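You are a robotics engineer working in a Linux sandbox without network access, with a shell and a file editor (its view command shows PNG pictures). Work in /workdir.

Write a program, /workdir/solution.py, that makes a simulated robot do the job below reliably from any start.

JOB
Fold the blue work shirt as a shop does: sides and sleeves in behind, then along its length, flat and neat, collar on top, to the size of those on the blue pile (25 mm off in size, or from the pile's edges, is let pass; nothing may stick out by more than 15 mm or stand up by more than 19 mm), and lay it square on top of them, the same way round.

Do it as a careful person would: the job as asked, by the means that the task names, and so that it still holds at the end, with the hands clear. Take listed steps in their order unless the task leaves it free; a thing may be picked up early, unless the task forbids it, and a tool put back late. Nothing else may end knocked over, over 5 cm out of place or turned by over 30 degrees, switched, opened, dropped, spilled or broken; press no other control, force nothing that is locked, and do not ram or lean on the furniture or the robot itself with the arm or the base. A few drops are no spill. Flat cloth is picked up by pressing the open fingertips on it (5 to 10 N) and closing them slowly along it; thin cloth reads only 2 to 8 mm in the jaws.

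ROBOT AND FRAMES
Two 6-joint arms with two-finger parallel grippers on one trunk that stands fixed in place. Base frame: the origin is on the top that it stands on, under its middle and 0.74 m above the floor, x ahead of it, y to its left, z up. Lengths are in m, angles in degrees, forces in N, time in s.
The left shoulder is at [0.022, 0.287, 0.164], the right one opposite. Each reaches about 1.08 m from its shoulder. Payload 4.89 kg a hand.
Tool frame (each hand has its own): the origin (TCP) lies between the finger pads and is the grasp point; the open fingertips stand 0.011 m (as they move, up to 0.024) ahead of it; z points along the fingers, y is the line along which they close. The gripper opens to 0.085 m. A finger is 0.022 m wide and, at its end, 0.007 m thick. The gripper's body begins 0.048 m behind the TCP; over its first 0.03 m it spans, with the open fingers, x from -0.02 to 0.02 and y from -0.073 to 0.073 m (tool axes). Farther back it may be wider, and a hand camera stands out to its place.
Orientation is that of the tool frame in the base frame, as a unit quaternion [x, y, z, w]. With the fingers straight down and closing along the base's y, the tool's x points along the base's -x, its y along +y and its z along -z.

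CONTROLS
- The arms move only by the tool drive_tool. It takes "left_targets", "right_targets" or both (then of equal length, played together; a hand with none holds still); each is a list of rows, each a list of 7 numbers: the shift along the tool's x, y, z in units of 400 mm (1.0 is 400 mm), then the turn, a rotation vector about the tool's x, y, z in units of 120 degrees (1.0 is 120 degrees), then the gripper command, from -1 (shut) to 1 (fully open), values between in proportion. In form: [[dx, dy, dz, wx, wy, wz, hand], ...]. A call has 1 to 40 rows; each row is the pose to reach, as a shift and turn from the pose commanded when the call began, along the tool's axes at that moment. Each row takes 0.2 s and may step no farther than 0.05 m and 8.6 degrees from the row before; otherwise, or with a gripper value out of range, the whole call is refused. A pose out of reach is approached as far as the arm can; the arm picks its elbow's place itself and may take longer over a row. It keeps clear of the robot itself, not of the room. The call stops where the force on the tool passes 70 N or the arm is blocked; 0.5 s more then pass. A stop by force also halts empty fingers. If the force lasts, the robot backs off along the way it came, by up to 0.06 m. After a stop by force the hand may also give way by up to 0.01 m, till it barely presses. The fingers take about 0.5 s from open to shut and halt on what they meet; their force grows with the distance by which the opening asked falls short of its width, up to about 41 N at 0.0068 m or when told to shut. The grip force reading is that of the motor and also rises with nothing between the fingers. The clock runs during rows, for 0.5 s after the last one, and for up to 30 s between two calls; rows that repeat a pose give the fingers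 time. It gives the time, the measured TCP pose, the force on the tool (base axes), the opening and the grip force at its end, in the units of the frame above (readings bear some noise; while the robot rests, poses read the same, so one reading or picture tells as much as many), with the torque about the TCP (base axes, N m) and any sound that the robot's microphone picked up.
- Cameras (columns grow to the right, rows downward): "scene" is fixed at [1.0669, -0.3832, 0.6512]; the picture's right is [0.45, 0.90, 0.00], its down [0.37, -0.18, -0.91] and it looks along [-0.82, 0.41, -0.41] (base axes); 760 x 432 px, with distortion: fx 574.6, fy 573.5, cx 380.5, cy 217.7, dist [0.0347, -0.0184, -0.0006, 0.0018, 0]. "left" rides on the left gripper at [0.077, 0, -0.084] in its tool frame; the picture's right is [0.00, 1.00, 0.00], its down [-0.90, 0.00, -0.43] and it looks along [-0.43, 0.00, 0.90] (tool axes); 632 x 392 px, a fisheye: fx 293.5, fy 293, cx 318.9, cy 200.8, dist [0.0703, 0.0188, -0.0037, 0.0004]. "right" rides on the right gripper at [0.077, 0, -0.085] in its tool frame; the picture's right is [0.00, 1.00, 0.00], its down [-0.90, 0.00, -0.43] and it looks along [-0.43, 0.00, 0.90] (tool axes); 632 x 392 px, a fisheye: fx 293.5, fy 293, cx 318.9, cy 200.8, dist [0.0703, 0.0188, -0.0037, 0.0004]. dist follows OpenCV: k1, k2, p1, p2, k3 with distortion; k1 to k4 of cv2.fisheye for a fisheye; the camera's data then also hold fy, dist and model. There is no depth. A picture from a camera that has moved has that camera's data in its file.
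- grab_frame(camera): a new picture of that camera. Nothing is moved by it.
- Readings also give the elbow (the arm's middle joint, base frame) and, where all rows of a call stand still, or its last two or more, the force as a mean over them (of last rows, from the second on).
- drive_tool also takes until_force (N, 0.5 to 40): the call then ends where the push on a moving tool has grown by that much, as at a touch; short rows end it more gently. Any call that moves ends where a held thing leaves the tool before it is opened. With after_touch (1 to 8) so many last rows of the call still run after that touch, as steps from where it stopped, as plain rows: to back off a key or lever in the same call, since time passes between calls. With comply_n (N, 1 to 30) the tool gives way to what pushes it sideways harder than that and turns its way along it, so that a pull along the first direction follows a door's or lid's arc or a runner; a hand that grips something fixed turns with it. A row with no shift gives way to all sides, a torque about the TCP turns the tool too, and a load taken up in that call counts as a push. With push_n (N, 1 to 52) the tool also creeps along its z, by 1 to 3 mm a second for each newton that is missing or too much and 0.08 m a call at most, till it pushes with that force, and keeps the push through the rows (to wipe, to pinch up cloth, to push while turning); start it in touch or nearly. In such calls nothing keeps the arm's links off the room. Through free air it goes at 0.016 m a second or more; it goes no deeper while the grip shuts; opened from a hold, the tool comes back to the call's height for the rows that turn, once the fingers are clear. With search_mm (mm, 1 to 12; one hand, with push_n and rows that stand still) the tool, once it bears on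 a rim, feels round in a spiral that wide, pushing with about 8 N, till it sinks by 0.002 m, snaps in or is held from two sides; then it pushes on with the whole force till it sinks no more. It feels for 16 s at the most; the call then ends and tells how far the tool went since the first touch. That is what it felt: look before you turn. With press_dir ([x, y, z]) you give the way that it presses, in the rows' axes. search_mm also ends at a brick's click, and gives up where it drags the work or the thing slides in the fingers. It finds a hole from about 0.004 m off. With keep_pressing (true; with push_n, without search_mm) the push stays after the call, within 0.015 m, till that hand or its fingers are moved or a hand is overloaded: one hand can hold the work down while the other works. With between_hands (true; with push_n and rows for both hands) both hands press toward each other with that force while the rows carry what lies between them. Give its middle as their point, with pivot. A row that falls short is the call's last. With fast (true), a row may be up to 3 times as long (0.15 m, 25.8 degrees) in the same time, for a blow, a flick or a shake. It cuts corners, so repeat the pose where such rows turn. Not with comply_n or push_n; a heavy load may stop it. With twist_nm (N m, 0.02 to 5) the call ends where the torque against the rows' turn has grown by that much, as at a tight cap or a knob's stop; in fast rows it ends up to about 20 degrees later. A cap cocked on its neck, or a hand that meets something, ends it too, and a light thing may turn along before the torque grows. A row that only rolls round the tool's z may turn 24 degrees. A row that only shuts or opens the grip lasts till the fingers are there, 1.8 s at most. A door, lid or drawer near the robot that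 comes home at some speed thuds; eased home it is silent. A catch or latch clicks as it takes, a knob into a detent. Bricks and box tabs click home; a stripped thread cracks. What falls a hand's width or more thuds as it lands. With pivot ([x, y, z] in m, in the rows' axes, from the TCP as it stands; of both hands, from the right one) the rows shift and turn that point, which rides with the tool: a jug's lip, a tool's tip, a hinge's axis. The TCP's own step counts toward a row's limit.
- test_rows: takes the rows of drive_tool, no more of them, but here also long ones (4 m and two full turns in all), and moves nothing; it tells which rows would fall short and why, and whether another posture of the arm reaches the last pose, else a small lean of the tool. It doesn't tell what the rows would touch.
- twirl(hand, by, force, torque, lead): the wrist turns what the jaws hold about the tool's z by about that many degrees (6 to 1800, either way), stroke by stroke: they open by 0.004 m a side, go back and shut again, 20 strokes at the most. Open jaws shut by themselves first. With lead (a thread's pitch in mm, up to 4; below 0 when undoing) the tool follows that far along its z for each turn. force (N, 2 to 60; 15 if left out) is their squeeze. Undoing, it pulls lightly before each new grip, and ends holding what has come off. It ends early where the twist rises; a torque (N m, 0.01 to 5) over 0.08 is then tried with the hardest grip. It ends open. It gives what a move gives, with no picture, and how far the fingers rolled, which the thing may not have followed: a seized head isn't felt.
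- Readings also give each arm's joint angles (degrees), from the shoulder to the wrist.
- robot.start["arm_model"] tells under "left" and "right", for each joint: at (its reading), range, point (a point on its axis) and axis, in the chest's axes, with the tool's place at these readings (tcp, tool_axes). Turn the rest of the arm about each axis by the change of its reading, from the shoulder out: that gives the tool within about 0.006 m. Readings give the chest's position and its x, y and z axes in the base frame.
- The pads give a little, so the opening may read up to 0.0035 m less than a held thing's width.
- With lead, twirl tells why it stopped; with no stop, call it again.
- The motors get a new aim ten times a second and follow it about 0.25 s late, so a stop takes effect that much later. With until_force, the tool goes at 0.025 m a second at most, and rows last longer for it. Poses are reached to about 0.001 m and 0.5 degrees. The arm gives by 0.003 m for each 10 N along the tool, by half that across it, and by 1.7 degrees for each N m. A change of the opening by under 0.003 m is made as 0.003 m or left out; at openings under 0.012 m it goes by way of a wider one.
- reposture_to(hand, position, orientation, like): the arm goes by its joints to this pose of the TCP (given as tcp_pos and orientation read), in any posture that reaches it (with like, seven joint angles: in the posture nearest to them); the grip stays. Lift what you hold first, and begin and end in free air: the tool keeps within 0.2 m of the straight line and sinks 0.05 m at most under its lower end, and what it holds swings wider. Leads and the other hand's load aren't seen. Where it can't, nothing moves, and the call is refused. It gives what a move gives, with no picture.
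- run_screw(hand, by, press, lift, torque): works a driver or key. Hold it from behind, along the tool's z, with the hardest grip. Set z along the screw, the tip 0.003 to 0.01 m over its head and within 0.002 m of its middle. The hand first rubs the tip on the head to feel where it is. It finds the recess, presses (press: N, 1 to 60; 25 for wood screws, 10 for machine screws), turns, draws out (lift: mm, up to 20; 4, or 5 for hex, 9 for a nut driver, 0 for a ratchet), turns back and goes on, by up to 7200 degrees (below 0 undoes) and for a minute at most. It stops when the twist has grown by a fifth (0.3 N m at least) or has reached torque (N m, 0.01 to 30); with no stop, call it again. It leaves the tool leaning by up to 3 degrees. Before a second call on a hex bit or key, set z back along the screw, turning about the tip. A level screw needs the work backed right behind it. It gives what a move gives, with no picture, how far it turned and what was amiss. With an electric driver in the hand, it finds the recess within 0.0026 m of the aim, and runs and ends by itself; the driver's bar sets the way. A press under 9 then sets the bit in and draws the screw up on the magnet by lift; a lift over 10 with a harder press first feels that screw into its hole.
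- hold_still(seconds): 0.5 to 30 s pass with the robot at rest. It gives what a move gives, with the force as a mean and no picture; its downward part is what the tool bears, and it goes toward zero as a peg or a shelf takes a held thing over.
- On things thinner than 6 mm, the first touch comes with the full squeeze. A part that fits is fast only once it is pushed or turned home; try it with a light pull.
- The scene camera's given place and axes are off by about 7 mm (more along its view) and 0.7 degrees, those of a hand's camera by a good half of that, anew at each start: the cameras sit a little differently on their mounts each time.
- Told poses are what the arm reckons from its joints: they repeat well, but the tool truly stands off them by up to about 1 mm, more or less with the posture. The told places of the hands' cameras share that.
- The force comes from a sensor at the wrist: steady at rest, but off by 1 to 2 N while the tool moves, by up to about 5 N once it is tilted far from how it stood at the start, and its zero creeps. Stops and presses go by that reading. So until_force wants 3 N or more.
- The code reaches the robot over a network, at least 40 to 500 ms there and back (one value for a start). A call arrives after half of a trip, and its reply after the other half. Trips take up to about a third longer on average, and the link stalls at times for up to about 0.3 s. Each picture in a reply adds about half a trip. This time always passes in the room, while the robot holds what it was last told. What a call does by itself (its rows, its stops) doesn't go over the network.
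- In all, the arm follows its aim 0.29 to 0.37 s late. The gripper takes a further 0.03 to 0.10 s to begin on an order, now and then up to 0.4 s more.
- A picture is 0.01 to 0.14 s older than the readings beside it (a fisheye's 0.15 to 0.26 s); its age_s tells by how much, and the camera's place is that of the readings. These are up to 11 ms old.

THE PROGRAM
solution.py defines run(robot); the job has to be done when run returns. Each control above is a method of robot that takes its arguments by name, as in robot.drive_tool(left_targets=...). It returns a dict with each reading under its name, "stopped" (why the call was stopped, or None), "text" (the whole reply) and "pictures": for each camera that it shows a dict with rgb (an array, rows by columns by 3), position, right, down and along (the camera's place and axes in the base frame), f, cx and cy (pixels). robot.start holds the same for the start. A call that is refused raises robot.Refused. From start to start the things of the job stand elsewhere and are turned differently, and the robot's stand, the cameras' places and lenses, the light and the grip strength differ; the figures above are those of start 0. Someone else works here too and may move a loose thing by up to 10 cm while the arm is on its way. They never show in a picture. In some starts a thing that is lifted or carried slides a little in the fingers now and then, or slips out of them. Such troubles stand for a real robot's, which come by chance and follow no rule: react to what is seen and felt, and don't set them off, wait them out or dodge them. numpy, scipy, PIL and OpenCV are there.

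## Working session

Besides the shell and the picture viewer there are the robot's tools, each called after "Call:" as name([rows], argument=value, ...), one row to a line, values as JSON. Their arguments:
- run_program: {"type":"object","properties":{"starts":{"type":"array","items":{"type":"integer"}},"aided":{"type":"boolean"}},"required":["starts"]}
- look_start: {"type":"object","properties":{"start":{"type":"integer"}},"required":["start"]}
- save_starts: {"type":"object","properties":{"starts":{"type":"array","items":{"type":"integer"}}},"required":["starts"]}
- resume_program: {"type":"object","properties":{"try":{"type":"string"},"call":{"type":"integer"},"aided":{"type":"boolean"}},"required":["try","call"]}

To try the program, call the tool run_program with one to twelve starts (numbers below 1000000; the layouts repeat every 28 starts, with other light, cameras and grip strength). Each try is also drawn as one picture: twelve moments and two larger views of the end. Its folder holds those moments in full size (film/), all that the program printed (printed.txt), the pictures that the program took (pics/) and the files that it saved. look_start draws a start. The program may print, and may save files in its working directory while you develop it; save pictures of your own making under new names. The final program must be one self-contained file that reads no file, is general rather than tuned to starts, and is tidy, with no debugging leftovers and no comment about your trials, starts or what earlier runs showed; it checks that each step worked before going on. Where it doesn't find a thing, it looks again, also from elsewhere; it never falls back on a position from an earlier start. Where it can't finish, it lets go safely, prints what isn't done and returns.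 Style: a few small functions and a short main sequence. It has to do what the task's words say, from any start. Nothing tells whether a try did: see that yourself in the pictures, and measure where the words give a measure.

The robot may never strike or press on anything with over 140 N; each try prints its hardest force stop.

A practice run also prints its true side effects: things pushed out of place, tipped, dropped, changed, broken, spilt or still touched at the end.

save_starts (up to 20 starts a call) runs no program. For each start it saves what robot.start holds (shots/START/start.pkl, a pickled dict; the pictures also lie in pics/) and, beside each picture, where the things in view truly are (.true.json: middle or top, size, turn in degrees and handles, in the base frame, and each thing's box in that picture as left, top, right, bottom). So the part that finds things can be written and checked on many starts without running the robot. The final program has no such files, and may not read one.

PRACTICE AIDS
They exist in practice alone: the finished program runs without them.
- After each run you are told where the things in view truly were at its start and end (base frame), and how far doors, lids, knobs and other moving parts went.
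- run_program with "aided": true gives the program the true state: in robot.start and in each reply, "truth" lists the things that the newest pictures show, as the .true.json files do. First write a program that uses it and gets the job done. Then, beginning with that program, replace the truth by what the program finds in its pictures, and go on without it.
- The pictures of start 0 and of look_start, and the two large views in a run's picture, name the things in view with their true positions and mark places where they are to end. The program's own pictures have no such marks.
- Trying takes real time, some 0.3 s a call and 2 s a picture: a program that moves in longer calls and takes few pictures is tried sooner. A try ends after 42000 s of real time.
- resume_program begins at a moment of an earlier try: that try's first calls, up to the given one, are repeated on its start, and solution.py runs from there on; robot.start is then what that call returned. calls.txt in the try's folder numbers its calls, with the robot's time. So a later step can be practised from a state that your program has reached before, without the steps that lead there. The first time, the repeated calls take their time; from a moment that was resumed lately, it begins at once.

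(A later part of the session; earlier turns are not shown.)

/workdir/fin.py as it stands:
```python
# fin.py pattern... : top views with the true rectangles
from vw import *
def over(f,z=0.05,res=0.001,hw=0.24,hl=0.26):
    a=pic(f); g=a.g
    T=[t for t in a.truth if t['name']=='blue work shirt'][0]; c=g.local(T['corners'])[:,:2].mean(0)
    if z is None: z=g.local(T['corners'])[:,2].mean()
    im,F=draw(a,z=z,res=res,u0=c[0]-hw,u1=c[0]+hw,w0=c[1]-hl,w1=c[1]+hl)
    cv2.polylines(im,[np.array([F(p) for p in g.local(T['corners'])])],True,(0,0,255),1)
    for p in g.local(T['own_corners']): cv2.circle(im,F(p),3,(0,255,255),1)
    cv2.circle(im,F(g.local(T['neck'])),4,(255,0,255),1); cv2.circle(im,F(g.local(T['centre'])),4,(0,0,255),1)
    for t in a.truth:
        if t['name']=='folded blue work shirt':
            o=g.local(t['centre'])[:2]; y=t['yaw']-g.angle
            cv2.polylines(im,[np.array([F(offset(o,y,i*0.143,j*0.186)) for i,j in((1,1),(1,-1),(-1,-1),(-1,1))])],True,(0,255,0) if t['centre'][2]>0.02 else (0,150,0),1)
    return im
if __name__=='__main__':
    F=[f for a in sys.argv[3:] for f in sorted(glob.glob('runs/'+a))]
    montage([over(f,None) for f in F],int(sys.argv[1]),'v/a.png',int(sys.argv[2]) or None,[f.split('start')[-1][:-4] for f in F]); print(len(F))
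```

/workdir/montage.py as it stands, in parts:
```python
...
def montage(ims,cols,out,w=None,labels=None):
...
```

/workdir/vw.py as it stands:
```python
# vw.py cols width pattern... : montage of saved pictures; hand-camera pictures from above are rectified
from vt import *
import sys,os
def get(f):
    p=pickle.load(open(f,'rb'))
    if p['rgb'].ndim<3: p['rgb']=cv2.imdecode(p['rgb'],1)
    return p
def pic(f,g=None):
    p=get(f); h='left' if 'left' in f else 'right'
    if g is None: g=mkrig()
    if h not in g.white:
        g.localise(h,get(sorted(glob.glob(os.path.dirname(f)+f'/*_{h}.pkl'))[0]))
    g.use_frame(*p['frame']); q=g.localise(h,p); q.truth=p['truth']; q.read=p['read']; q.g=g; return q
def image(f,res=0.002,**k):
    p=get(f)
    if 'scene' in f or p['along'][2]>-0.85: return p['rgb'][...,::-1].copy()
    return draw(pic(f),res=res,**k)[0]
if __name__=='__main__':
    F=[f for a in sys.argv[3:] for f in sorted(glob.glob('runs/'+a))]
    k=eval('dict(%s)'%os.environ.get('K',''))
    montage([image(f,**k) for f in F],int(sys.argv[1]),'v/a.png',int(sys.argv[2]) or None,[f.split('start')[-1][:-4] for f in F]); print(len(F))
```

```bash
cd /workdir; python sm.py 028; cat pk2.py; python pk2.py '028*'
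```

```text
028_start285 wall 4365 tip 0.50 | tip 0.75 | sh None | sh None | sh 0.30 0.18 | flat True | 
   F 0.439 0.166 -0.023 0.267 0.675 0.009 top 0.029 | jaw 0.0084 0.0068 | 
   F 0.364 0.163 -1.708 0.283 0.365 0.006 top 0.038 | 
   F 0.176 0.188 89.221 0.283 0.363 0.005 top 0.04 | STOP 85 slide_pile t 213.4 wall 3773 | l [1.045, 0.166,stopped in row 9 (left hand): the force on the tool passed its limit at 80 N (th | STOP 106 spread>take_diagonal>take_tip t 262.1 wall 424stopped in row 15 (right hand): the force on the tool passed its limit at 79 N (
028_start292 wall 5412 tip 0.50 | tip 0.74 | sh None | sh None | sh None | tip 0.54 | tip 0.74 | sh 0.36 0.10 | flat True | 
   F 0.443 0.168 0.151 0.267 0.681 0.009 top 0.025 | jaw 0.0063 0.0073 | 
   F 0.360 0.161 -1.235 0.287 0.363 0.008 top 0.037 | 
   F 0.169 0.238 88.605 0.285 0.365 0.006 top 0.037 | jaw 0.0084 0.0077 | (pre-pat top 0.088) | (pre-pat top 0.088) | (pre-pat top 0.088) | (pre-pat top 0.074) | over 0.010 top 0.074
028_start294 wall 5238 tip 0.48 | tip 0.73 | sh 0.56 0.09 | flat False | flat False | flat True | 
   F 0.445 0.157 1.567 0.252 0.674 0.014 top 0.035 | jaw 0.0069 0.0069 | 
   F 0.216 0.152 0.399 0.272 0.383 0.004 top 0.047 | 
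   F 0.186 0.233 89.721 0.271 0.384 0.006 top 0.046 | jaw 0.0108 0.0069 | over 0.012 top 0.082 | STOP 117 spread>take_diagonal>pick_up t 346.8 wall 5130stopped in row 18 (right hand): the held thing left the tool; the commanded pose
028_start295 wall 7202 tip 0.48 | tip 0.76 | sh 0.57 0.06 | flat True | 
   F 0.452 0.159 0.927 0.264 0.689 0.011 top 0.025 | jaw 0.0068 0.0068 | 
   F 0.205 0.153 -0.582 0.285 0.369 0.007 top 0.046 | STOP 62 turn_packet t 174.2 wall 3320 | l [0.181, 0.282stopped in row 3 (left hand): the held thing left the tool; the commanded pose i | 
   F 0.184 0.211 89.472 0.282 0.379 0.008 top 0.045 | tip 0.49 | tip 0.70 | tip 0.76 | sh None | sh None | sh None | tip 0.59 | tip 0.69 | tip 0.76 | tip 0.75 | sh 0.53 0.05 | flat False | flat True | 
   F 0.457 0.156 1.378 0.266 0.674 0.011 top 0.022 | jaw 0.0075 0.0068 | 
   F 0.211 0.153 2.530 0.282 0.390 0.013 top 0.043 | 
   F 0.179 0.208 91.418 0.282 0.391 0.010 top 0.042 | jaw 0.0116 0.0096 | (pre-pat top 0.042) | (pre-pat top 0.083) | (pre-pat top 0.083) | (pre-pat top 0.076) | over 0.011 top 0.076
028_start296 wall 6021 tip 0.50 | tip 0.75 | sh 0.56 0.07 | flat True | 
   F 0.439 0.165 0.796 0.270 0.672 0.006 top 0.03 | tip 0.74 | sh None | sh None | sh None | tip 0.72 | tip 0.71 | sh 0.68 0.25 | flat False | flat True | 
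   F 0.438 0.163 0.719 0.266 0.674 0.005 top 0.023 | jaw 0.0079 0.0076 | 
   F 0.214 0.157 -0.458 0.283 0.362 0.008 top 0.038 | 
   F 0.191 0.214 90.880 0.277 0.364 0.007 top 0.042 | jaw 0.0089 0.0079 | (pre-pat top 0.042) | (pre-pat top 0.088) | (pre-pat top 0.088) | (pre-pat top 0.078) | over 0.009 top 0.078
028_start297 wall 4215 tip 0.49 | tip 0.75 | sh 0.55 0.10 | flat True | 
   F 0.434 0.169 0.610 0.263 0.676 0.009 top 0.025 | jaw 0.008 0.0083 | 
   F 0.209 0.162 -0.071 0.283 0.375 0.003 top 0.038 | 
   F 0.188 0.219 90.883 0.281 0.379 0.005 top 0.037 | jaw 0.0133 0.0083 | (pre-pat top 0.037) | (pre-pat top 0.083) | (pre-pat top 0.083) | (pre-pat top 0.074) | over 0.009 top 0.074
028_start300 wall 3926 tip 0.49 | tip 0.74 | sh 0.54 0.09 | flat True | 
   F 0.438 0.165 1.235 0.253 0.682 0.011 top 0.038 | jaw 0.0076 0.0072 | 
   F 0.213 0.156 0.739 0.271 0.370 0.005 top 0.038 | 
   F 0.192 0.242 92.393 0.269 0.374 0.005 top 0.038 | jaw 0.0088 0.0088 | (pre-pat top 0.038) | (pre-pat top 0.08) | (pre-pat top 0.08) | (pre-pat top 0.074) | over 0.010 top 0.074
028_start301 wall 4174 tip 0.59 | tip 0.73 | sh 0.52 0.07 | flat True | 
   F 0.437 0.167 0.106 0.258 0.681 0.008 top 0.027 | jaw 0.0062 0.0066 | 
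   F 0.211 0.161 -0.976 0.274 0.361 0.006 top 0.039 | 
   F 0.196 0.243 91.367 0.274 0.367 0.006 top 0.038 | jaw 0.0125 0.0082 | (pre-pat top 0.038) | (pre-pat top 0.084) | (pre-pat top 0.084) | (pre-pat top 0.073) | over 0.007 top 0.073
028_start302 wall 5519 tip 0.59 | tip 0.73 | sh 0.53 0.06 | flat False | flat False | flat True | 
   F 0.441 0.162 0.467 0.272 0.667 0.009 top 0.03 | jaw 0.0066 0.0035 | 
   F 0.216 0.165 1.186 0.294 0.363 0.005 top 0.038 | STOP 78 turn_packet t 257.9 wall 4518 | l [0.18, 0.31, stopped in row 3 (left hand): the held thing left the tool; the commanded pose i | 
   F 0.203 0.228 89.276 0.290 0.368 0.007 top 0.041 | jaw 0.007 0.0074 | jaw 0.0074 | jaw 0.009 0.0074 | (pre-pat top 0.041) | (pre-pat top 0.086) | (pre-pat top 0.086) | (pre-pat top 0.081) | over 0.024 top 0.081
028_start304 wall 4267 tip 0.48 | tip 0.72 | sh 0.55 0.13 | flat True | 
   F 0.440 0.170 1.245 0.266 0.672 0.008 top 0.032 | jaw 0.008 0.0068 | 
   F 0.213 0.162 0.489 0.283 0.382 0.006 top 0.039 | 
   F 0.192 0.276 89.643 0.282 0.382 0.005 top 0.037 | jaw 0.0109 0.0109 | (pre-pat top 0.037) | (pre-pat top 0.081) | (pre-pat top 0.081) | (pre-pat top 0.072) | over 0.010 top 0.072
028_start305 wall 6367 tip 0.59 | tip 0.70 | tip 0.69 | tip 0.69 | sh None | sh None | sh None | tip 0.75 | tip 0.63 | tip 0.69 | tip 0.71 | tip 0.74 | sh 0.54 0.05 | flat False | flat True | 
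   F 0.434 0.161 0.302 0.266 0.663 0.010 top 0.032 | jaw 0.0065 0.0076 | 
   F 0.219 0.161 1.177 0.286 0.362 0.004 top 0.037 | 
   F 0.201 0.210 89.131 0.281 0.363 0.006 top 0.039 | jaw 0.0084 0.0076 | (pre-pat top 0.039) | (pre-pat top 0.08) | (pre-pat top 0.08) | (pre-pat top 0.076) | over 0.012 top 0.076
028_start307 wall 4908 tip 0.59 | tip 0.66 | tip 0.69 | tip 0.69 | sh 0.55 0.08 | flat True | 
   F 0.433 0.161 1.168 0.244 0.667 0.010 top 0.022 | jaw 0.0064 0.0076 | 
   F 0.214 0.154 1.045 0.259 0.369 0.007 top 0.036 | 
   F 0.192 0.253 91.899 0.261 0.374 0.009 top 0.037 | jaw 0.0109 0.0081 | (pre-pat top 0.037) | (pre-pat top 0.085) | (pre-pat top 0.085) | (pre-pat top 0.071) | over 0.005 top 0.071
from fin import *
F=[]
for r in sys.argv[1:]:
  for d in sorted(glob.glob(f'runs/{r}')):
    G=lambda p:sorted(glob.glob(f'{d}/*{p}.pkl'))
    A=G('folded_left')
    if G('packet_left'): F+=[A[-2],A[-1],G('packet_left')[-1],G('slide_pile_left')[-1],G('packet_right')[-1]]
ims=[over(f,None,0.0013,0.21,0.23) if 'left' in f else cv2.resize(image(f)[60:300,120:510][::-1,::-1],(430,400)) for f in F]
montage([cv2.resize(i,(323,354) if 'left' in f else (480,354)) for i,f in zip(ims,F)],5,'v/b.png',None,[f.split('start')[-1][:-4] for f in F])Traceback (most recent call last):
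  File "/workdir/pk2.py", line 7, in <module>
    if G('packet_left'): F+=[A[-2],A[-1],G('packet_left')[-1],G('slide_pile_left')[-1],G('packet_right')[-1]]
                                                                                       ~~~~~~~~~~~~~~~~~^^^^
IndexError: list index out of range
```

View /workdir/v/b.png

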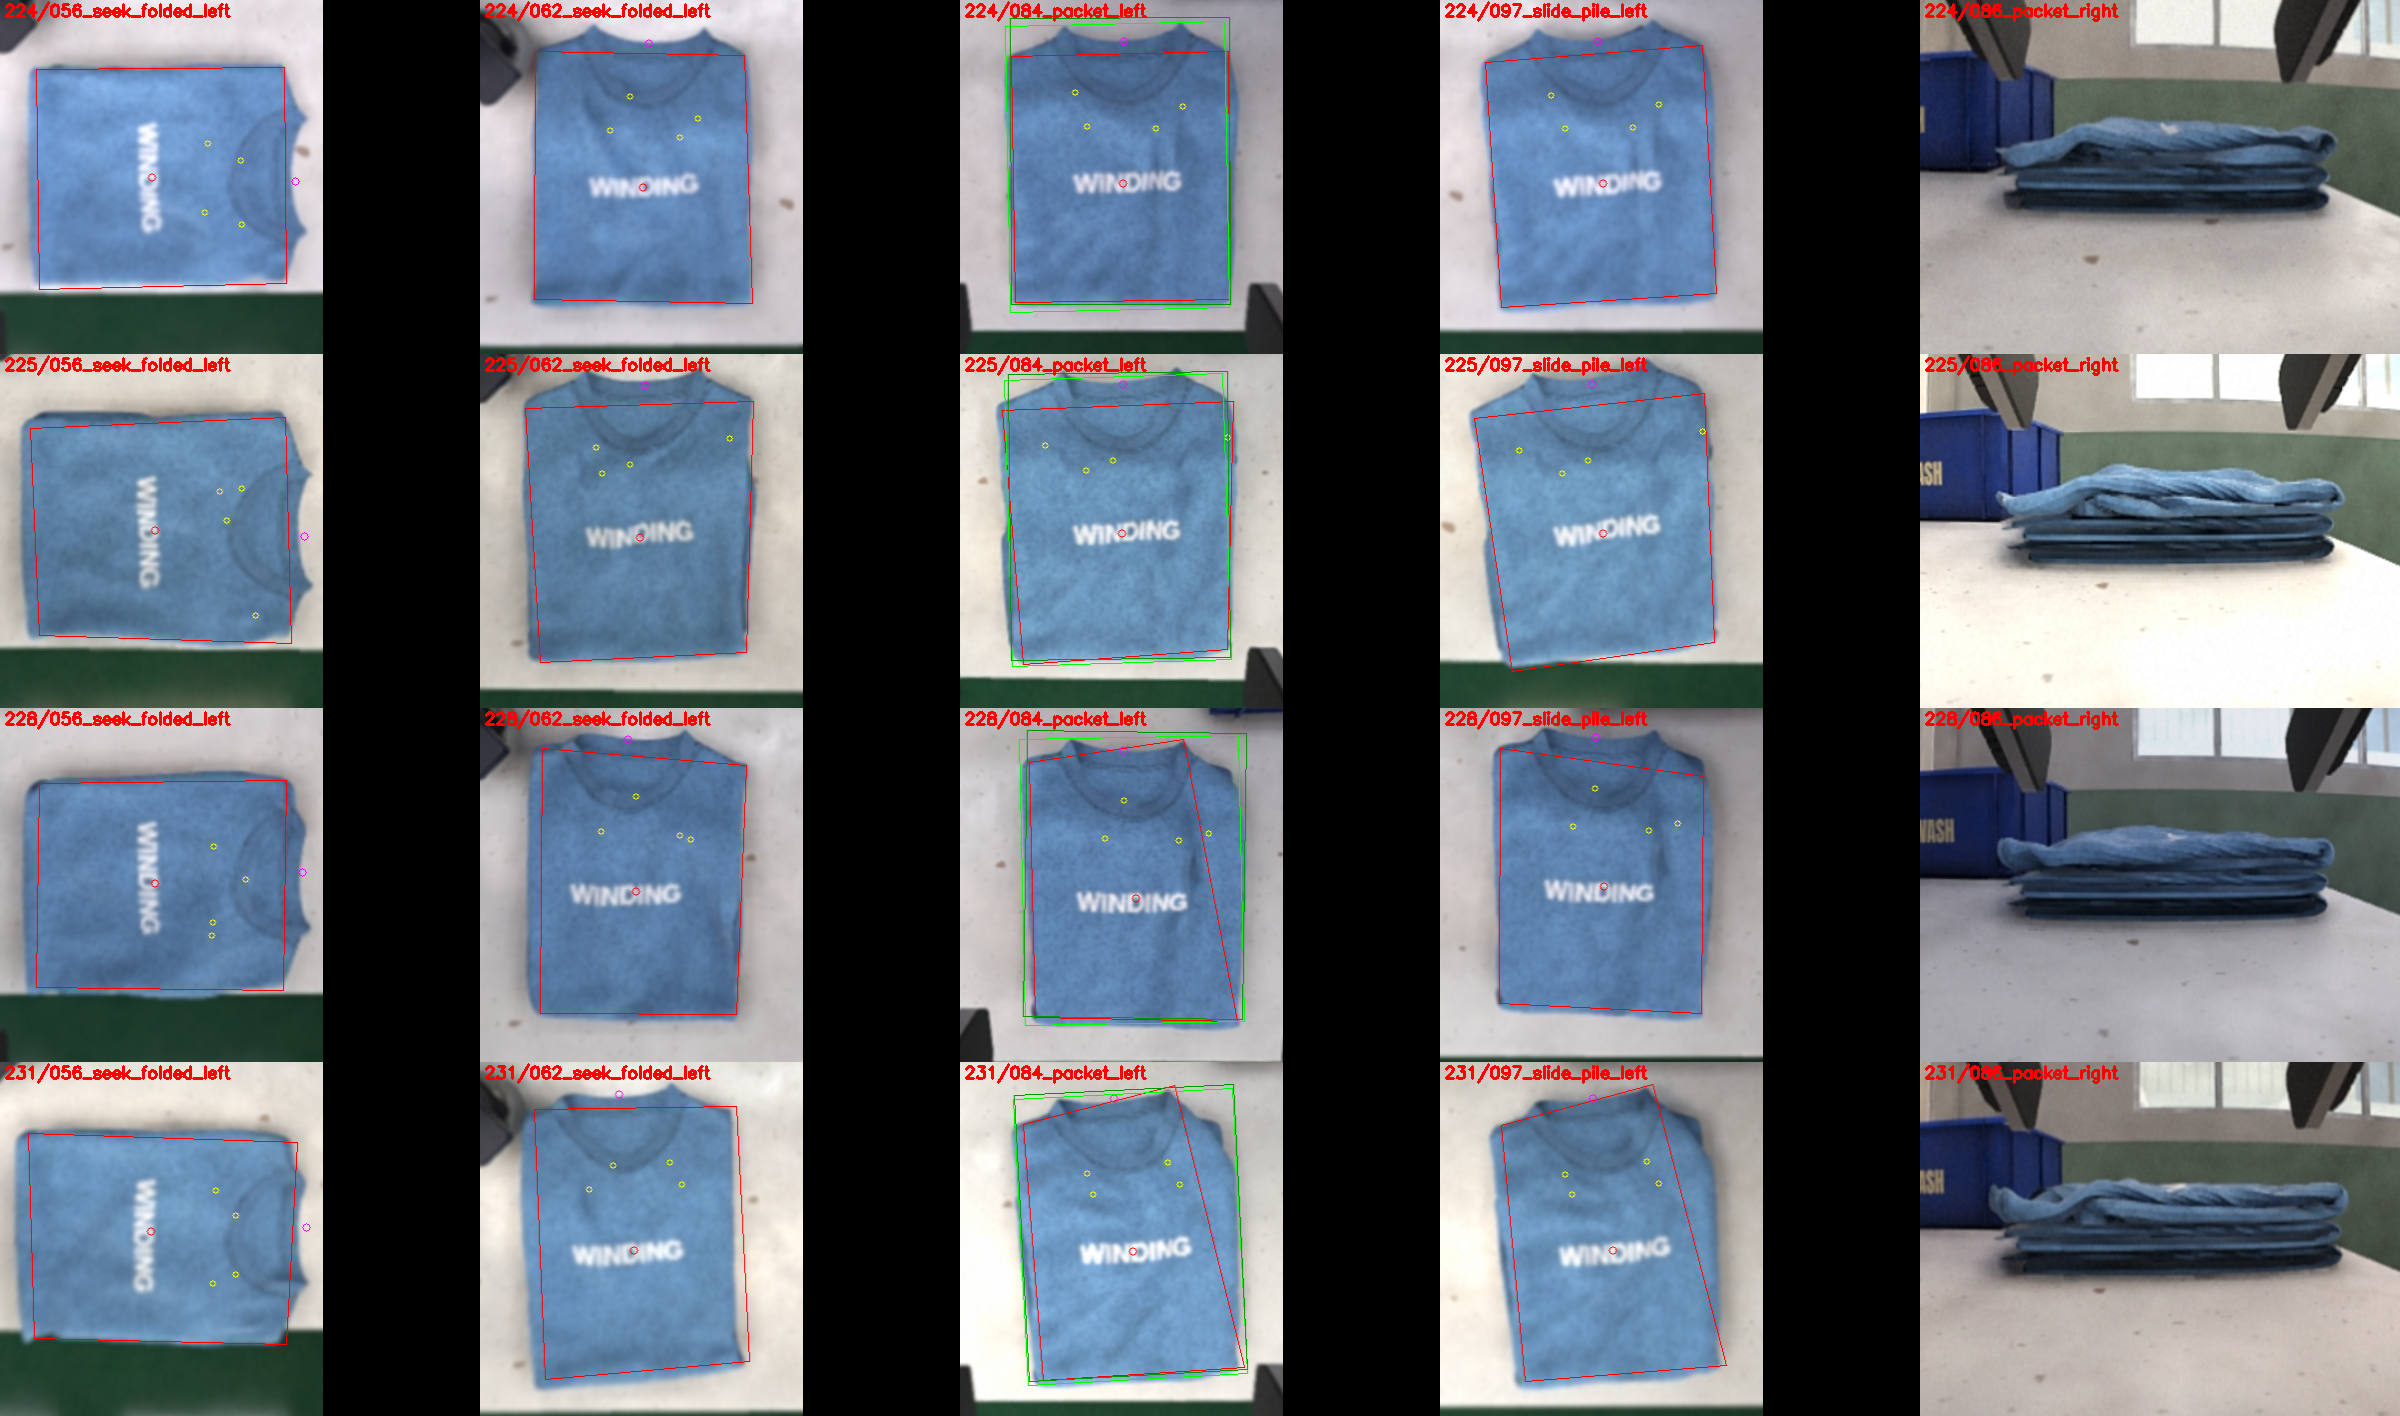

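```bash
cd /workdir && cat fin.py && cat > pk3.py <<'E'
from fin import *
F=[]
for r in sys.argv[1:]:
  for d in sorted(glob.glob(f'runs/{r}')):
    G=lambda p:sorted(glob.glob(f'{d}/*{p}.pkl'))
    F+=G('packet_left')[-1:]
montage([over(f,None,0.0013,0.2,0.23) for f in F],5,'v/b.png',None,[f.split('start')[-1][:-4] for f in F])
E
python pk3.py '028*'; sed -n '/^7[89] /,$p' runs/028_start285/log.txt | grep -v truth | cut -c1-210
```

```text
# fin.py pattern... : top views with the true rectangles
from vw import *
def over(f,z=0.05,res=0.001,hw=0.24,hl=0.26):
    a=pic(f); g=a.g
    T=[t for t in a.truth if t['name']=='blue work shirt'][0]; c=g.local(T['corners'])[:,:2].mean(0)
    if z is None: z=g.local(T['corners'])[:,2].mean()
    im,F=draw(a,z=z,res=res,u0=c[0]-hw,u1=c[0]+hw,w0=c[1]-hl,w1=c[1]+hl)
    cv2.polylines(im,[np.array([F(p) for p in g.local(T['corners'])])],True,(0,0,255),1)
    for p in g.local(T['own_corners']): cv2.circle(im,F(p),3,(0,255,255),1)
    cv2.circle(im,F(g.local(T['neck'])),4,(255,0,255),1); cv2.circle(im,F(g.local(T['centre'])),4,(0,0,255),1)
    for t in a.truth:
        if t['name']=='folded blue work shirt':
            o=g.local(t['centre'])[:2]; y=t['yaw']-g.angle
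            cv2.polylines(im,[np.array([F(offset(o,y,i*0.143,j*0.186)) for i,j in((1,1),(1,-1),(-1,-1),(-1,1))])],True,(0,255,0) if t['centre'][2]>0.02 else (0,150,0),1)
    return im
if __name__=='__main__':
    F=[f for a in sys.argv[3:] for f in sorted(glob.glob('runs/'+a))]
    montage([over(f,None) for f in F],int(sys.argv[1]),'v/a.png',int(sys.argv[2]) or None,[f.split('start')[-1][:-4] for f in F]); print(len(F))
78 turn_packet t 197.5 wall 3754 | l [0.503, 0.3, 0.549] w0.0853 F[-0.1, -0.2, 0.0] | r [0.05, 0.08, 0.359] w0.0848 F[0.3, 0.6, -0.6] 
79 seek_folded>seek t 199.5 wall 3755 | l [0.281, 0.299, 0.55] w0.0853 F[0.5, -0.6, 0.0] | r [0.05, 0.08, 0.359] w0.0848 F[0.4, 0.6, -0.5] 
80 look left seek_folded>seek False
    find_folded Slab(centre=array([0.176, 0.188]), collar=np.float64(89.22071461647123), width=np.float64(0.28297433992603493), length=np.float64(0.36292562283860547), ragged=np.float64(0.005469018658948652))
81 slide_pile>seek_pile>seek t 203.1 wall 3760 | l [0.75, 0.137, 0.549] w0.0853 F[-0.6, -1.7, -0.9] | r [0.051, 0.08, 0.359] w0.0848 F[0.2, 1.0, -0.4] 
82 look left slide_pile>seek_pile>seek False
    find_pile Slab(centre=array([0.966, 0.18 ]), collar=np.float64(90.0), width=0.282, length=0.369, ragged=0)
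83 slide_pile t 208.0 wall 3765 | l [1.143, 0.177, 0.061] w0.0853 F[-0.3, 0.7, 1.1] | r [0.05, 0.08, 0.359] w0.0848 F[0.3, 0.8, -0.5] 
84 slide_pile t 210.6 wall 3768 | l [1.143, 0.177, 0.018] w0.0853 F[0.3, 0.4, 1.2] | r [0.051, 0.08, 0.359] w0.0848 F[0.3, 0.8, -0.1] 
85 slide_pile t 213.4 wall 3773 | l [1.045, 0.166, 0.027] w0.0856 F[5.0, -2.1, 4.4] | r [0.05, 0.08, 0.359] w0.0848 F[-0.0, 0.4, -0.3] stopped in row 9 (left hand): the force on the tool passed its limit at 80 
86 let_go t 217.5 wall 3781 | l [0.753, -0.0, 0.462] w0.0853 F[0.2, -0.1, 0.6] | r [0.05, 0.08, 0.359] w0.0848 F[0.1, 0.8, -0.1] 
87 let_go t 219.3 wall 3784 | l [0.753, -0.0, 0.462] w0.0853 F[0.4, -0.3, 0.7] | r [-0.0, 0.02, 0.361] w0.0848 F[0.4, 0.7, -0.1] 
88 slide_pile>seek_pile>seek t 221.1 wall 3788 | l [0.752, 0.139, 0.55] w0.0853 F[0.1, -1.5, -0.8] | r [-0.0, 0.02, 0.361] w0.0848 F[0.1, 0.5, 0.0] 
89 look left slide_pile>seek_pile>seek False
    find_pile Slab(centre=array([0.886, 0.169]), collar=np.float64(79.5), width=0.282, length=0.369, ragged=0)
90 slide_pile t 225.7 wall 3798 | l [0.711, 0.19, 0.061] w0.0853 F[0.0, -0.4, 0.6] | r [-0.0, 0.02, 0.361] w0.0848 F[0.3, 0.4, 0.0] 
91 slide_pile t 228.3 wall 3802 | l [0.711, 0.189, 0.018] w0.0853 F[0.1, -0.8, 0.6] | r [-0.0, 0.02, 0.361] w0.0848 F[0.1, 0.3, -0.3] 
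92 slide_pile t 230.8 wall 3807 | l [0.774, 0.179, 0.025] w0.0853 F[1.0, -0.8, 0.2] | r [-0.0, 0.02, 0.361] w0.0848 F[0.3, 0.6, 0.0] 
93 slide_pile t 232.4 wall 3810 | l [0.775, 0.179, 0.21] w0.0853 F[0.7, -1.1, -0.3] | r [-0.0, 0.02, 0.361] w0.0848 F[0.3, 0.5, -0.1] 
94 slide_pile>seek_pile>seek t 235.6 wall 3816 | l [0.751, 0.139, 0.55] w0.0853 F[0.3, -1.5, -0.9] | r [-0.0, 0.02, 0.361] w0.0848 F[0.4, 0.8, -0.4] 
95 look left slide_pile>seek_pile>seek False
    find_pile Slab(centre=array([0.96 , 0.191]), collar=np.float64(98.5), width=0.282, length=0.369, ragged=0)
96 spread>take_diagonal>pick_up>seek t 239.3 wall 3823 | l [0.361, 0.301, 0.55] w0.0853 F[0.2, -0.4, 0.5] | r [-0.0, 0.02, 0.361] w0.0848 F[0.1, 0.8, -0.2] 
97 look left spread>take_diagonal>pick_up>seek False
    find_hold (array([0.285, 0.026]), 'left', False)
98 spread>take_diagonal>pick_up t 242.6 wall 3829 | l [0.286, 0.026, 0.221] w0.0448 F[-0.6, -0.1, 0.7] | r [-0.0, 0.02, 0.361] w0.0848 F[0.1, 0.5, -0.2] 
99 spread>take_diagonal>pick_up>pinch t 245.1 wall 3850 | l [0.285, 0.027, 0.028] w0.0504 F[0.4, 0.7, 7.8] | r [-0.0, 0.02, 0.361] w0.0848 F[0.3, 0.6, 0.0] 
100 spread>take_diagonal>pick_up>pinch t 247.9 wall 3927 | l [0.285, 0.027, 0.032] w0.0072 F[-1.1, -0.6, 7.2] | r [0.0, 0.019, 0.361] w0.0848 F[0.1, 0.8, -0.4] 
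101 spread>take_diagonal>pick_up t 249.8 wall 3975 | l [0.286, 0.026, 0.241] w0.0068 F[0.1, -0.4, -0.4] | r [0.0, 0.019, 0.361] w0.0848 F[-0.0, 1.0, 0.0] 
102 spread>take_diagonal>pick_up t 255.4 wall 4104 | l [0.496, 0.114, 0.995] w0.0068 F[-0.4, 3.1, 7.7] | r [0.291, -0.09, 0.455] w0.0848 F[-0.4, 0.6, -2.2] 
103 look right spread>take_diagonal>take_tip>sight_tip False
    find_tip [ 0.789  0.318 -0.526]
104 spread>take_diagonal>take_tip t 258.1 wall 4161 | l [0.496, 0.114, 0.995] w0.0068 F[-0.9, 2.9, 8.2] | r [0.359, 0.04, 0.22] w0.0848 F[1.5, 0.1, -2.8] 
105 look right spread>take_diagonal>take_tip>sight_tip False
    find_tip [ 0.944  0.168 -0.284]
106 spread>take_diagonal>take_tip t 262.1 wall 4249 | l [0.496, 0.114, 0.995] w0.0068 F[-0.8, 2.7, 8.0] | r [0.812, 0.13, 0.027] w0.0848 F[1.6, 0.7, -2.3] stopped in row 15 (right hand): the force on the tool p
107 let_go t 267.8 wall 4365 | l [0.496, 0.114, 0.995] w0.0068 F[-0.7, 3.0, 7.9] | r [-0.007, 0.021, 0.346] w0.0848 F[0.6, 0.9, 0.2] 
end
```

View /workdir/v/b.png

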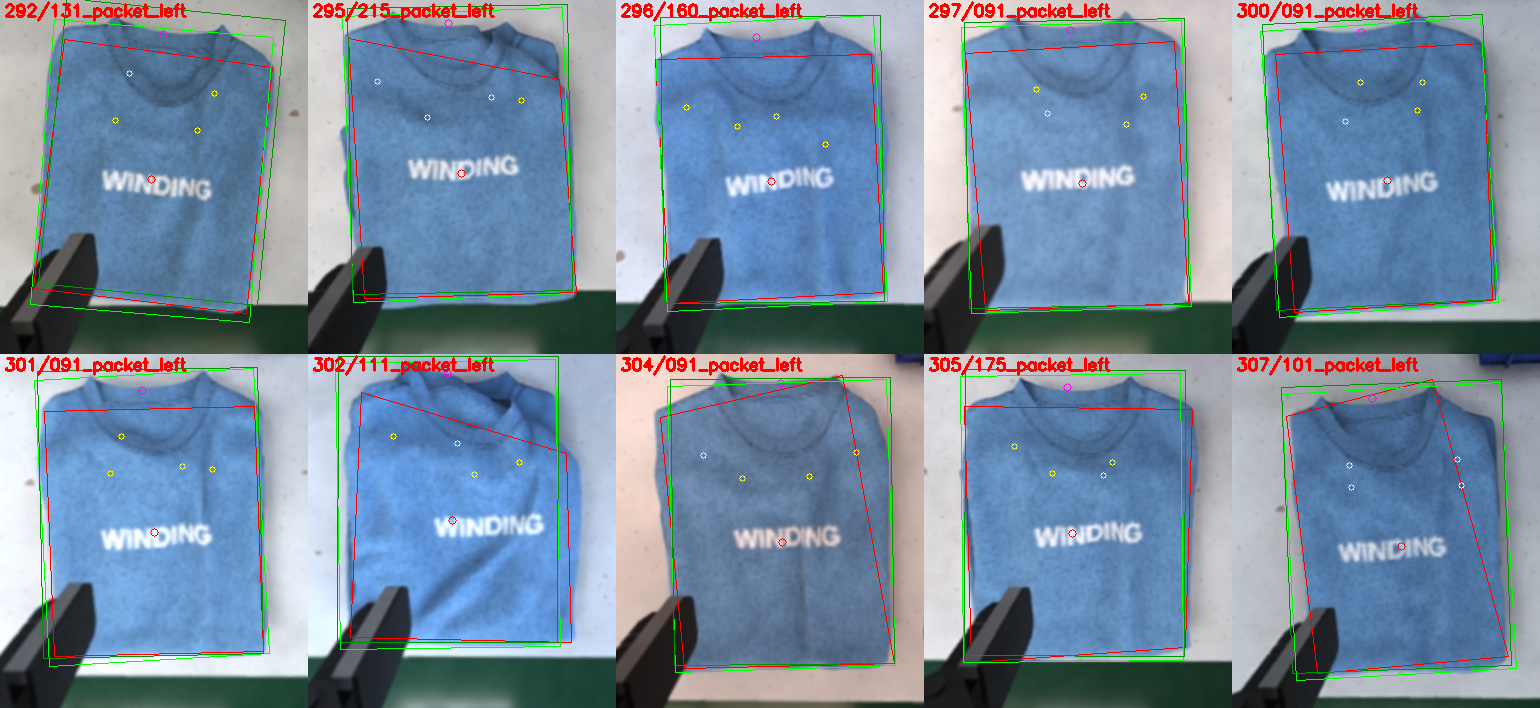

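```bash
cd /workdir && tail -2 runs/028_start285/calls.txt | cut -c1-600; cat hg.py; for s in 294 305; do grep -E "take_tip|find_tip|pick_up|find_hold|hand_over|let_go" runs/028_start$s/log.txt | grep -v "look " | sed 's/spread>take_diagonal>//; s/ wall [0-9]*//; s/ F\[[^]]*\]//g' | cut -c1-150 > /tmp/$s.txt; done; sed -n '18,60p' /tmp/294.txt; echo; sed -n '30,68p' /tmp/305.txt
```

```text
106 262.1 s drive_tool
107 267.8 s drive_tool
# hg.py run first : hanging pictures (upright) and lay-down views after call `first`
from vw import *
F=[f for a in sys.argv[1::2] for b in [int(sys.argv[sys.argv.index(a)+1])] for f in sorted(glob.glob(f'runs/{a}/*spread*.pkl')) if int(f.split('/')[-1][:3])>b]
ims=[];N=[];k=0
for f in F:
    p=get(f)
    if 'take_tip' in p['where']:
        k+=1
        if k%2==0: continue
        ims.append(p['rgb'][::-1,::-1,::-1][:,150:480].copy())
    else:
        if N and 'seek' in last and 'pick' not in last and 'pick' not in p['where']: continue
        ims.append(cv2.resize(cv2.rotate(image(f,0.002,u0=0.0,u1=1.0),cv2.ROTATE_90_CLOCKWISE),(330,392)))
    last=p['where']; N.append(f.split('start')[-1][:7])
montage(ims,7,'v/a.png',None,N)
101 let_go t 300.6 | l [0.8, 0.252, 0.462] w0.0851 | r [0.45, 0.23, 0.075] w0.0053 
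102 let_go t 309.4 | l [0.8, 0.251, 0.461] w0.0851 | r [0.114, 0.141, 0.302] w0.0851 
103 let_go t 311.1 | l [0.8, 0.251, 0.461] w0.0851 | r [0.001, 0.021, 0.361] w0.0851 
112 pick_up>seek t 335.4 | l [0.36, 0.299, 0.551] w0.0851 | r [0.002, 0.021, 0.361] w0.0851 
    find_hold (array([0.195, 0.21 ]), 'right', True)
114 pick_up t 339.2 | l [0.601, 0.169, 0.455] w0.0851 | r [0.196, 0.21, 0.222] w0.0449 
115 pick_up t 341.1 | l [0.601, 0.169, 0.455] w0.0851 | r [0.196, 0.209, 0.1] w0.0012 
116 pick_up t 342.5 | l [0.601, 0.168, 0.455] w0.0851 | r [0.195, 0.209, 0.244] w0.0012 
117 pick_up t 346.8 | l [0.601, 0.168, 0.455] w0.0851 | r [0.307, 0.168, 0.967] w0.0 stopped in row 18 (right hand): the held thing left the tool; the
118 pick_up t 348.4 | l [0.602, 0.169, 0.456] w0.0851 | r [0.308, 0.168, 0.997] w0.0 
    find_tip [-0.782 -0.024 -0.623]
120 take_tip t 351.6 | l [0.433, 0.275, 0.13] w0.0851 | r [0.308, 0.168, 0.997] w0.0 
    find_tip None
122 take_tip>sight_tip t 354.1 | l [0.602, 0.168, 0.28] w0.0851 | r [0.308, 0.168, 0.997] w0.0 
    find_tip None
124 take_tip>sight_tip t 356.4 | l [0.602, 0.171, 0.43] w0.0851 | r [0.308, 0.168, 0.997] w0.0 
    find_tip [-0.807 -0.021 -0.59 ]
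126 take_tip t 360.8 | l [0.346, 0.137, 0.146] w0.0 | r [0.308, 0.168, 0.997] w0.0 
127 take_tip t 363.9 | l [0.601, 0.168, 0.144] w0.0849 | r [0.308, 0.168, 0.997] w0.0 
    find_tip None
129 take_tip>sight_tip t 366.0 | l [0.601, 0.169, 0.294] w0.0849 | r [0.308, 0.168, 0.997] w0.0 
    find_tip None
131 take_tip>sight_tip t 368.2 | l [0.602, 0.169, 0.443] w0.0849 | r [0.308, 0.168, 0.997] w0.0 
    find_tip [-0.794 -0.019 -0.608]
133 take_tip t 371.2 | l [0.431, 0.275, 0.132] w0.0849 | r [0.308, 0.168, 0.997] w0.0 
    find_tip None
135 take_tip>sight_tip t 373.7 | l [0.601, 0.168, 0.281] w0.0849 | r [0.308, 0.168, 0.997] w0.0 
    find_tip None
137 take_tip>sight_tip t 375.8 | l [0.602, 0.169, 0.432] w0.0849 | r [0.308, 0.168, 0.997] w0.0 
    find_tip [-0.805 -0.018 -0.593]
139 take_tip t 380.2 | l [0.338, 0.14, 0.138] w0.0 | r [0.308, 0.168, 0.997] w0.0 
140 take_tip t 383.3 | l [0.603, 0.169, 0.137] w0.0851 | r [0.308, 0.168, 0.997] w0.0 
    find_tip None
142 take_tip>sight_tip t 385.5 | l [0.601, 0.169, 0.287] w0.0851 | r [0.308, 0.168, 0.997] w0.0 
    find_tip None
144 take_tip>sight_tip t 387.7 | l [0.602, 0.169, 0.437] w0.0851 | r [0.308, 0.168, 0.997] w0.0 
    find_tip [-0.801 -0.017 -0.598]
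146 take_tip t 390.6 | l [0.432, 0.276, 0.132] w0.0851 | r [0.308, 0.168, 0.997] w0.0 
    find_tip None
148 take_tip>sight_tip t 393.2 | l [0.602, 0.17, 0.282] w0.0851 | r [0.308, 0.168, 0.997] w0.0 
    find_tip None
150 take_tip>sight_tip t 395.3 | l [0.601, 0.169, 0.432] w0.0851 | r [0.308, 0.168, 0.997] w0.0 
    find_tip [-0.804 -0.018 -0.594]

51 pick_up>seek t 109.2 | l [0.359, 0.301, 0.551] w0.0851 | r [0.049, 0.08, 0.36] w0.0851 
    find_hold (array([0.522, 0.233]), 'right', False)
53 pick_up t 112.4 | l [0.801, 0.25, 0.459] w0.0851 | r [0.523, 0.234, 0.223] w0.0452 
54 pick_up>pinch t 114.7 | l [0.8, 0.25, 0.46] w0.0851 | r [0.524, 0.233, 0.028] w0.0502 
55 pick_up>pinch t 117.2 | l [0.8, 0.25, 0.46] w0.0851 | r [0.524, 0.234, 0.026] w0.0034 
56 pick_up t 118.9 | l [0.8, 0.25, 0.46] w0.0851 | r [0.521, 0.233, 0.241] w0.0034 
57 pick_up t 125.4 | l [0.6, 0.251, 0.454] w0.0851 | r [0.306, 0.255, 0.994] w0.0034 
    find_tip [-0.902 -0.174 -0.395]
59 take_tip t 127.8 | l [0.439, 0.328, 0.272] w0.0851 | r [0.307, 0.256, 0.994] w0.0034 
    find_tip [-0.611 -0.79   0.053]
61 take_tip t 131.3 | l [0.33, 0.172, 0.274] w0.0023 | r [0.307, 0.255, 0.994] w0.0034 
    take_tip 0.7454201889537501
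62 hand_over t 139.2 | l [0.33, 0.279, 0.999] w0.0023 | r [0.331, -0.017, 0.336] w0.0851 
    find_tip [ 0.104  0.987 -0.122]
64 take_tip t 141.6 | l [0.331, 0.279, 0.998] w0.0023 | r [0.238, 0.151, 0.27] w0.0851 
    find_tip [0.832 0.549 0.079]
66 take_tip t 144.3 | l [0.331, 0.279, 0.998] w0.0023 | r [0.371, 0.222, 0.278] w0.0304 
67 take_tip t 147.6 | l [0.331, 0.279, 0.998] w0.0023 | r [0.33, -0.017, 0.276] w0.0851 
    find_tip [0.156 0.987 0.048]
69 take_tip t 150.0 | l [0.331, 0.279, 0.998] w0.0023 | r [0.248, 0.148, 0.275] w0.0851 
    find_tip [0.813 0.578 0.067]
71 take_tip t 152.8 | l [0.331, 0.279, 0.998] w0.0023 | r [0.392, 0.238, 0.279] w0.0315 
72 take_tip t 156.1 | l [0.331, 0.279, 0.998] w0.0023 | r [0.33, -0.016, 0.278] w0.0851 
    find_tip [0.149 0.988 0.042]
74 take_tip t 158.4 | l [0.331, 0.279, 0.998] w0.0023 | r [0.247, 0.149, 0.274] w0.0851 
    find_tip [0.813 0.578 0.071]
76 take_tip t 161.2 | l [0.331, 0.279, 0.998] w0.0023 | r [0.389, 0.236, 0.279] w0.0334 
77 take_tip t 164.5 | l [0.331, 0.279, 0.998] w0.0023 | r [0.329, -0.017, 0.278] w0.0851 
78 let_go t 168.4 | l [0.331, 0.279, 0.998] w0.0023 | r [-0.0, 0.02, 0.361] w0.0851 
79 let_go t 177.2 | l [0.714, 0.244, 0.432] w0.0851 | r [0.0, 0.02, 0.361] w0.0851 
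80 let_go t 178.3 | l [0.799, 0.247, 0.461] w0.0851 | r [0.0, 0.02, 0.361] w0.0851 
83 pick_up>seek t 183.1 | l [0.36, 0.301, 0.552] w0.0851 | r [-0.0, 0.02, 0.361] w0.0851 
    find_hold (array([0.184, 0.207]), 'right', True)
85 pick_up t 186.8 | l [0.601, 0.251, 0.456] w0.0851 | r [0.184, 0.207, 0.221] w0.0448 
86 pick_up t 189.1 | l [0.601, 0.251, 0.456] w0.0851 | r [0.184, 0.206, 0.1] w0.0042 
87 pick_up t 190.4 | l [0.601, 0.251, 0.456] w0.0851 | r [0.184, 0.207, 0.244] w0.0042 
88 pick_up t 195.3 | l [0.601, 0.251, 0.456] w0.0851 | r [0.308, 0.253, 0.997] w0.0042 
    find_tip [-0.982 -0.051 -0.184]
90 take_tip t 197.7 | l [0.432, 0.352, 0.363] w0.0851 | r [0.308, 0.253, 0.997] w0.0042 
```

```bash
cd /workdir && sed -i "s#montage(ims,7,'v/a.png',None,N)#montage(ims,8,'v/a.png',220,N)#" hg.py && python hg.py 028_start305 10 028_start307 11
```

```text
(no output)
```

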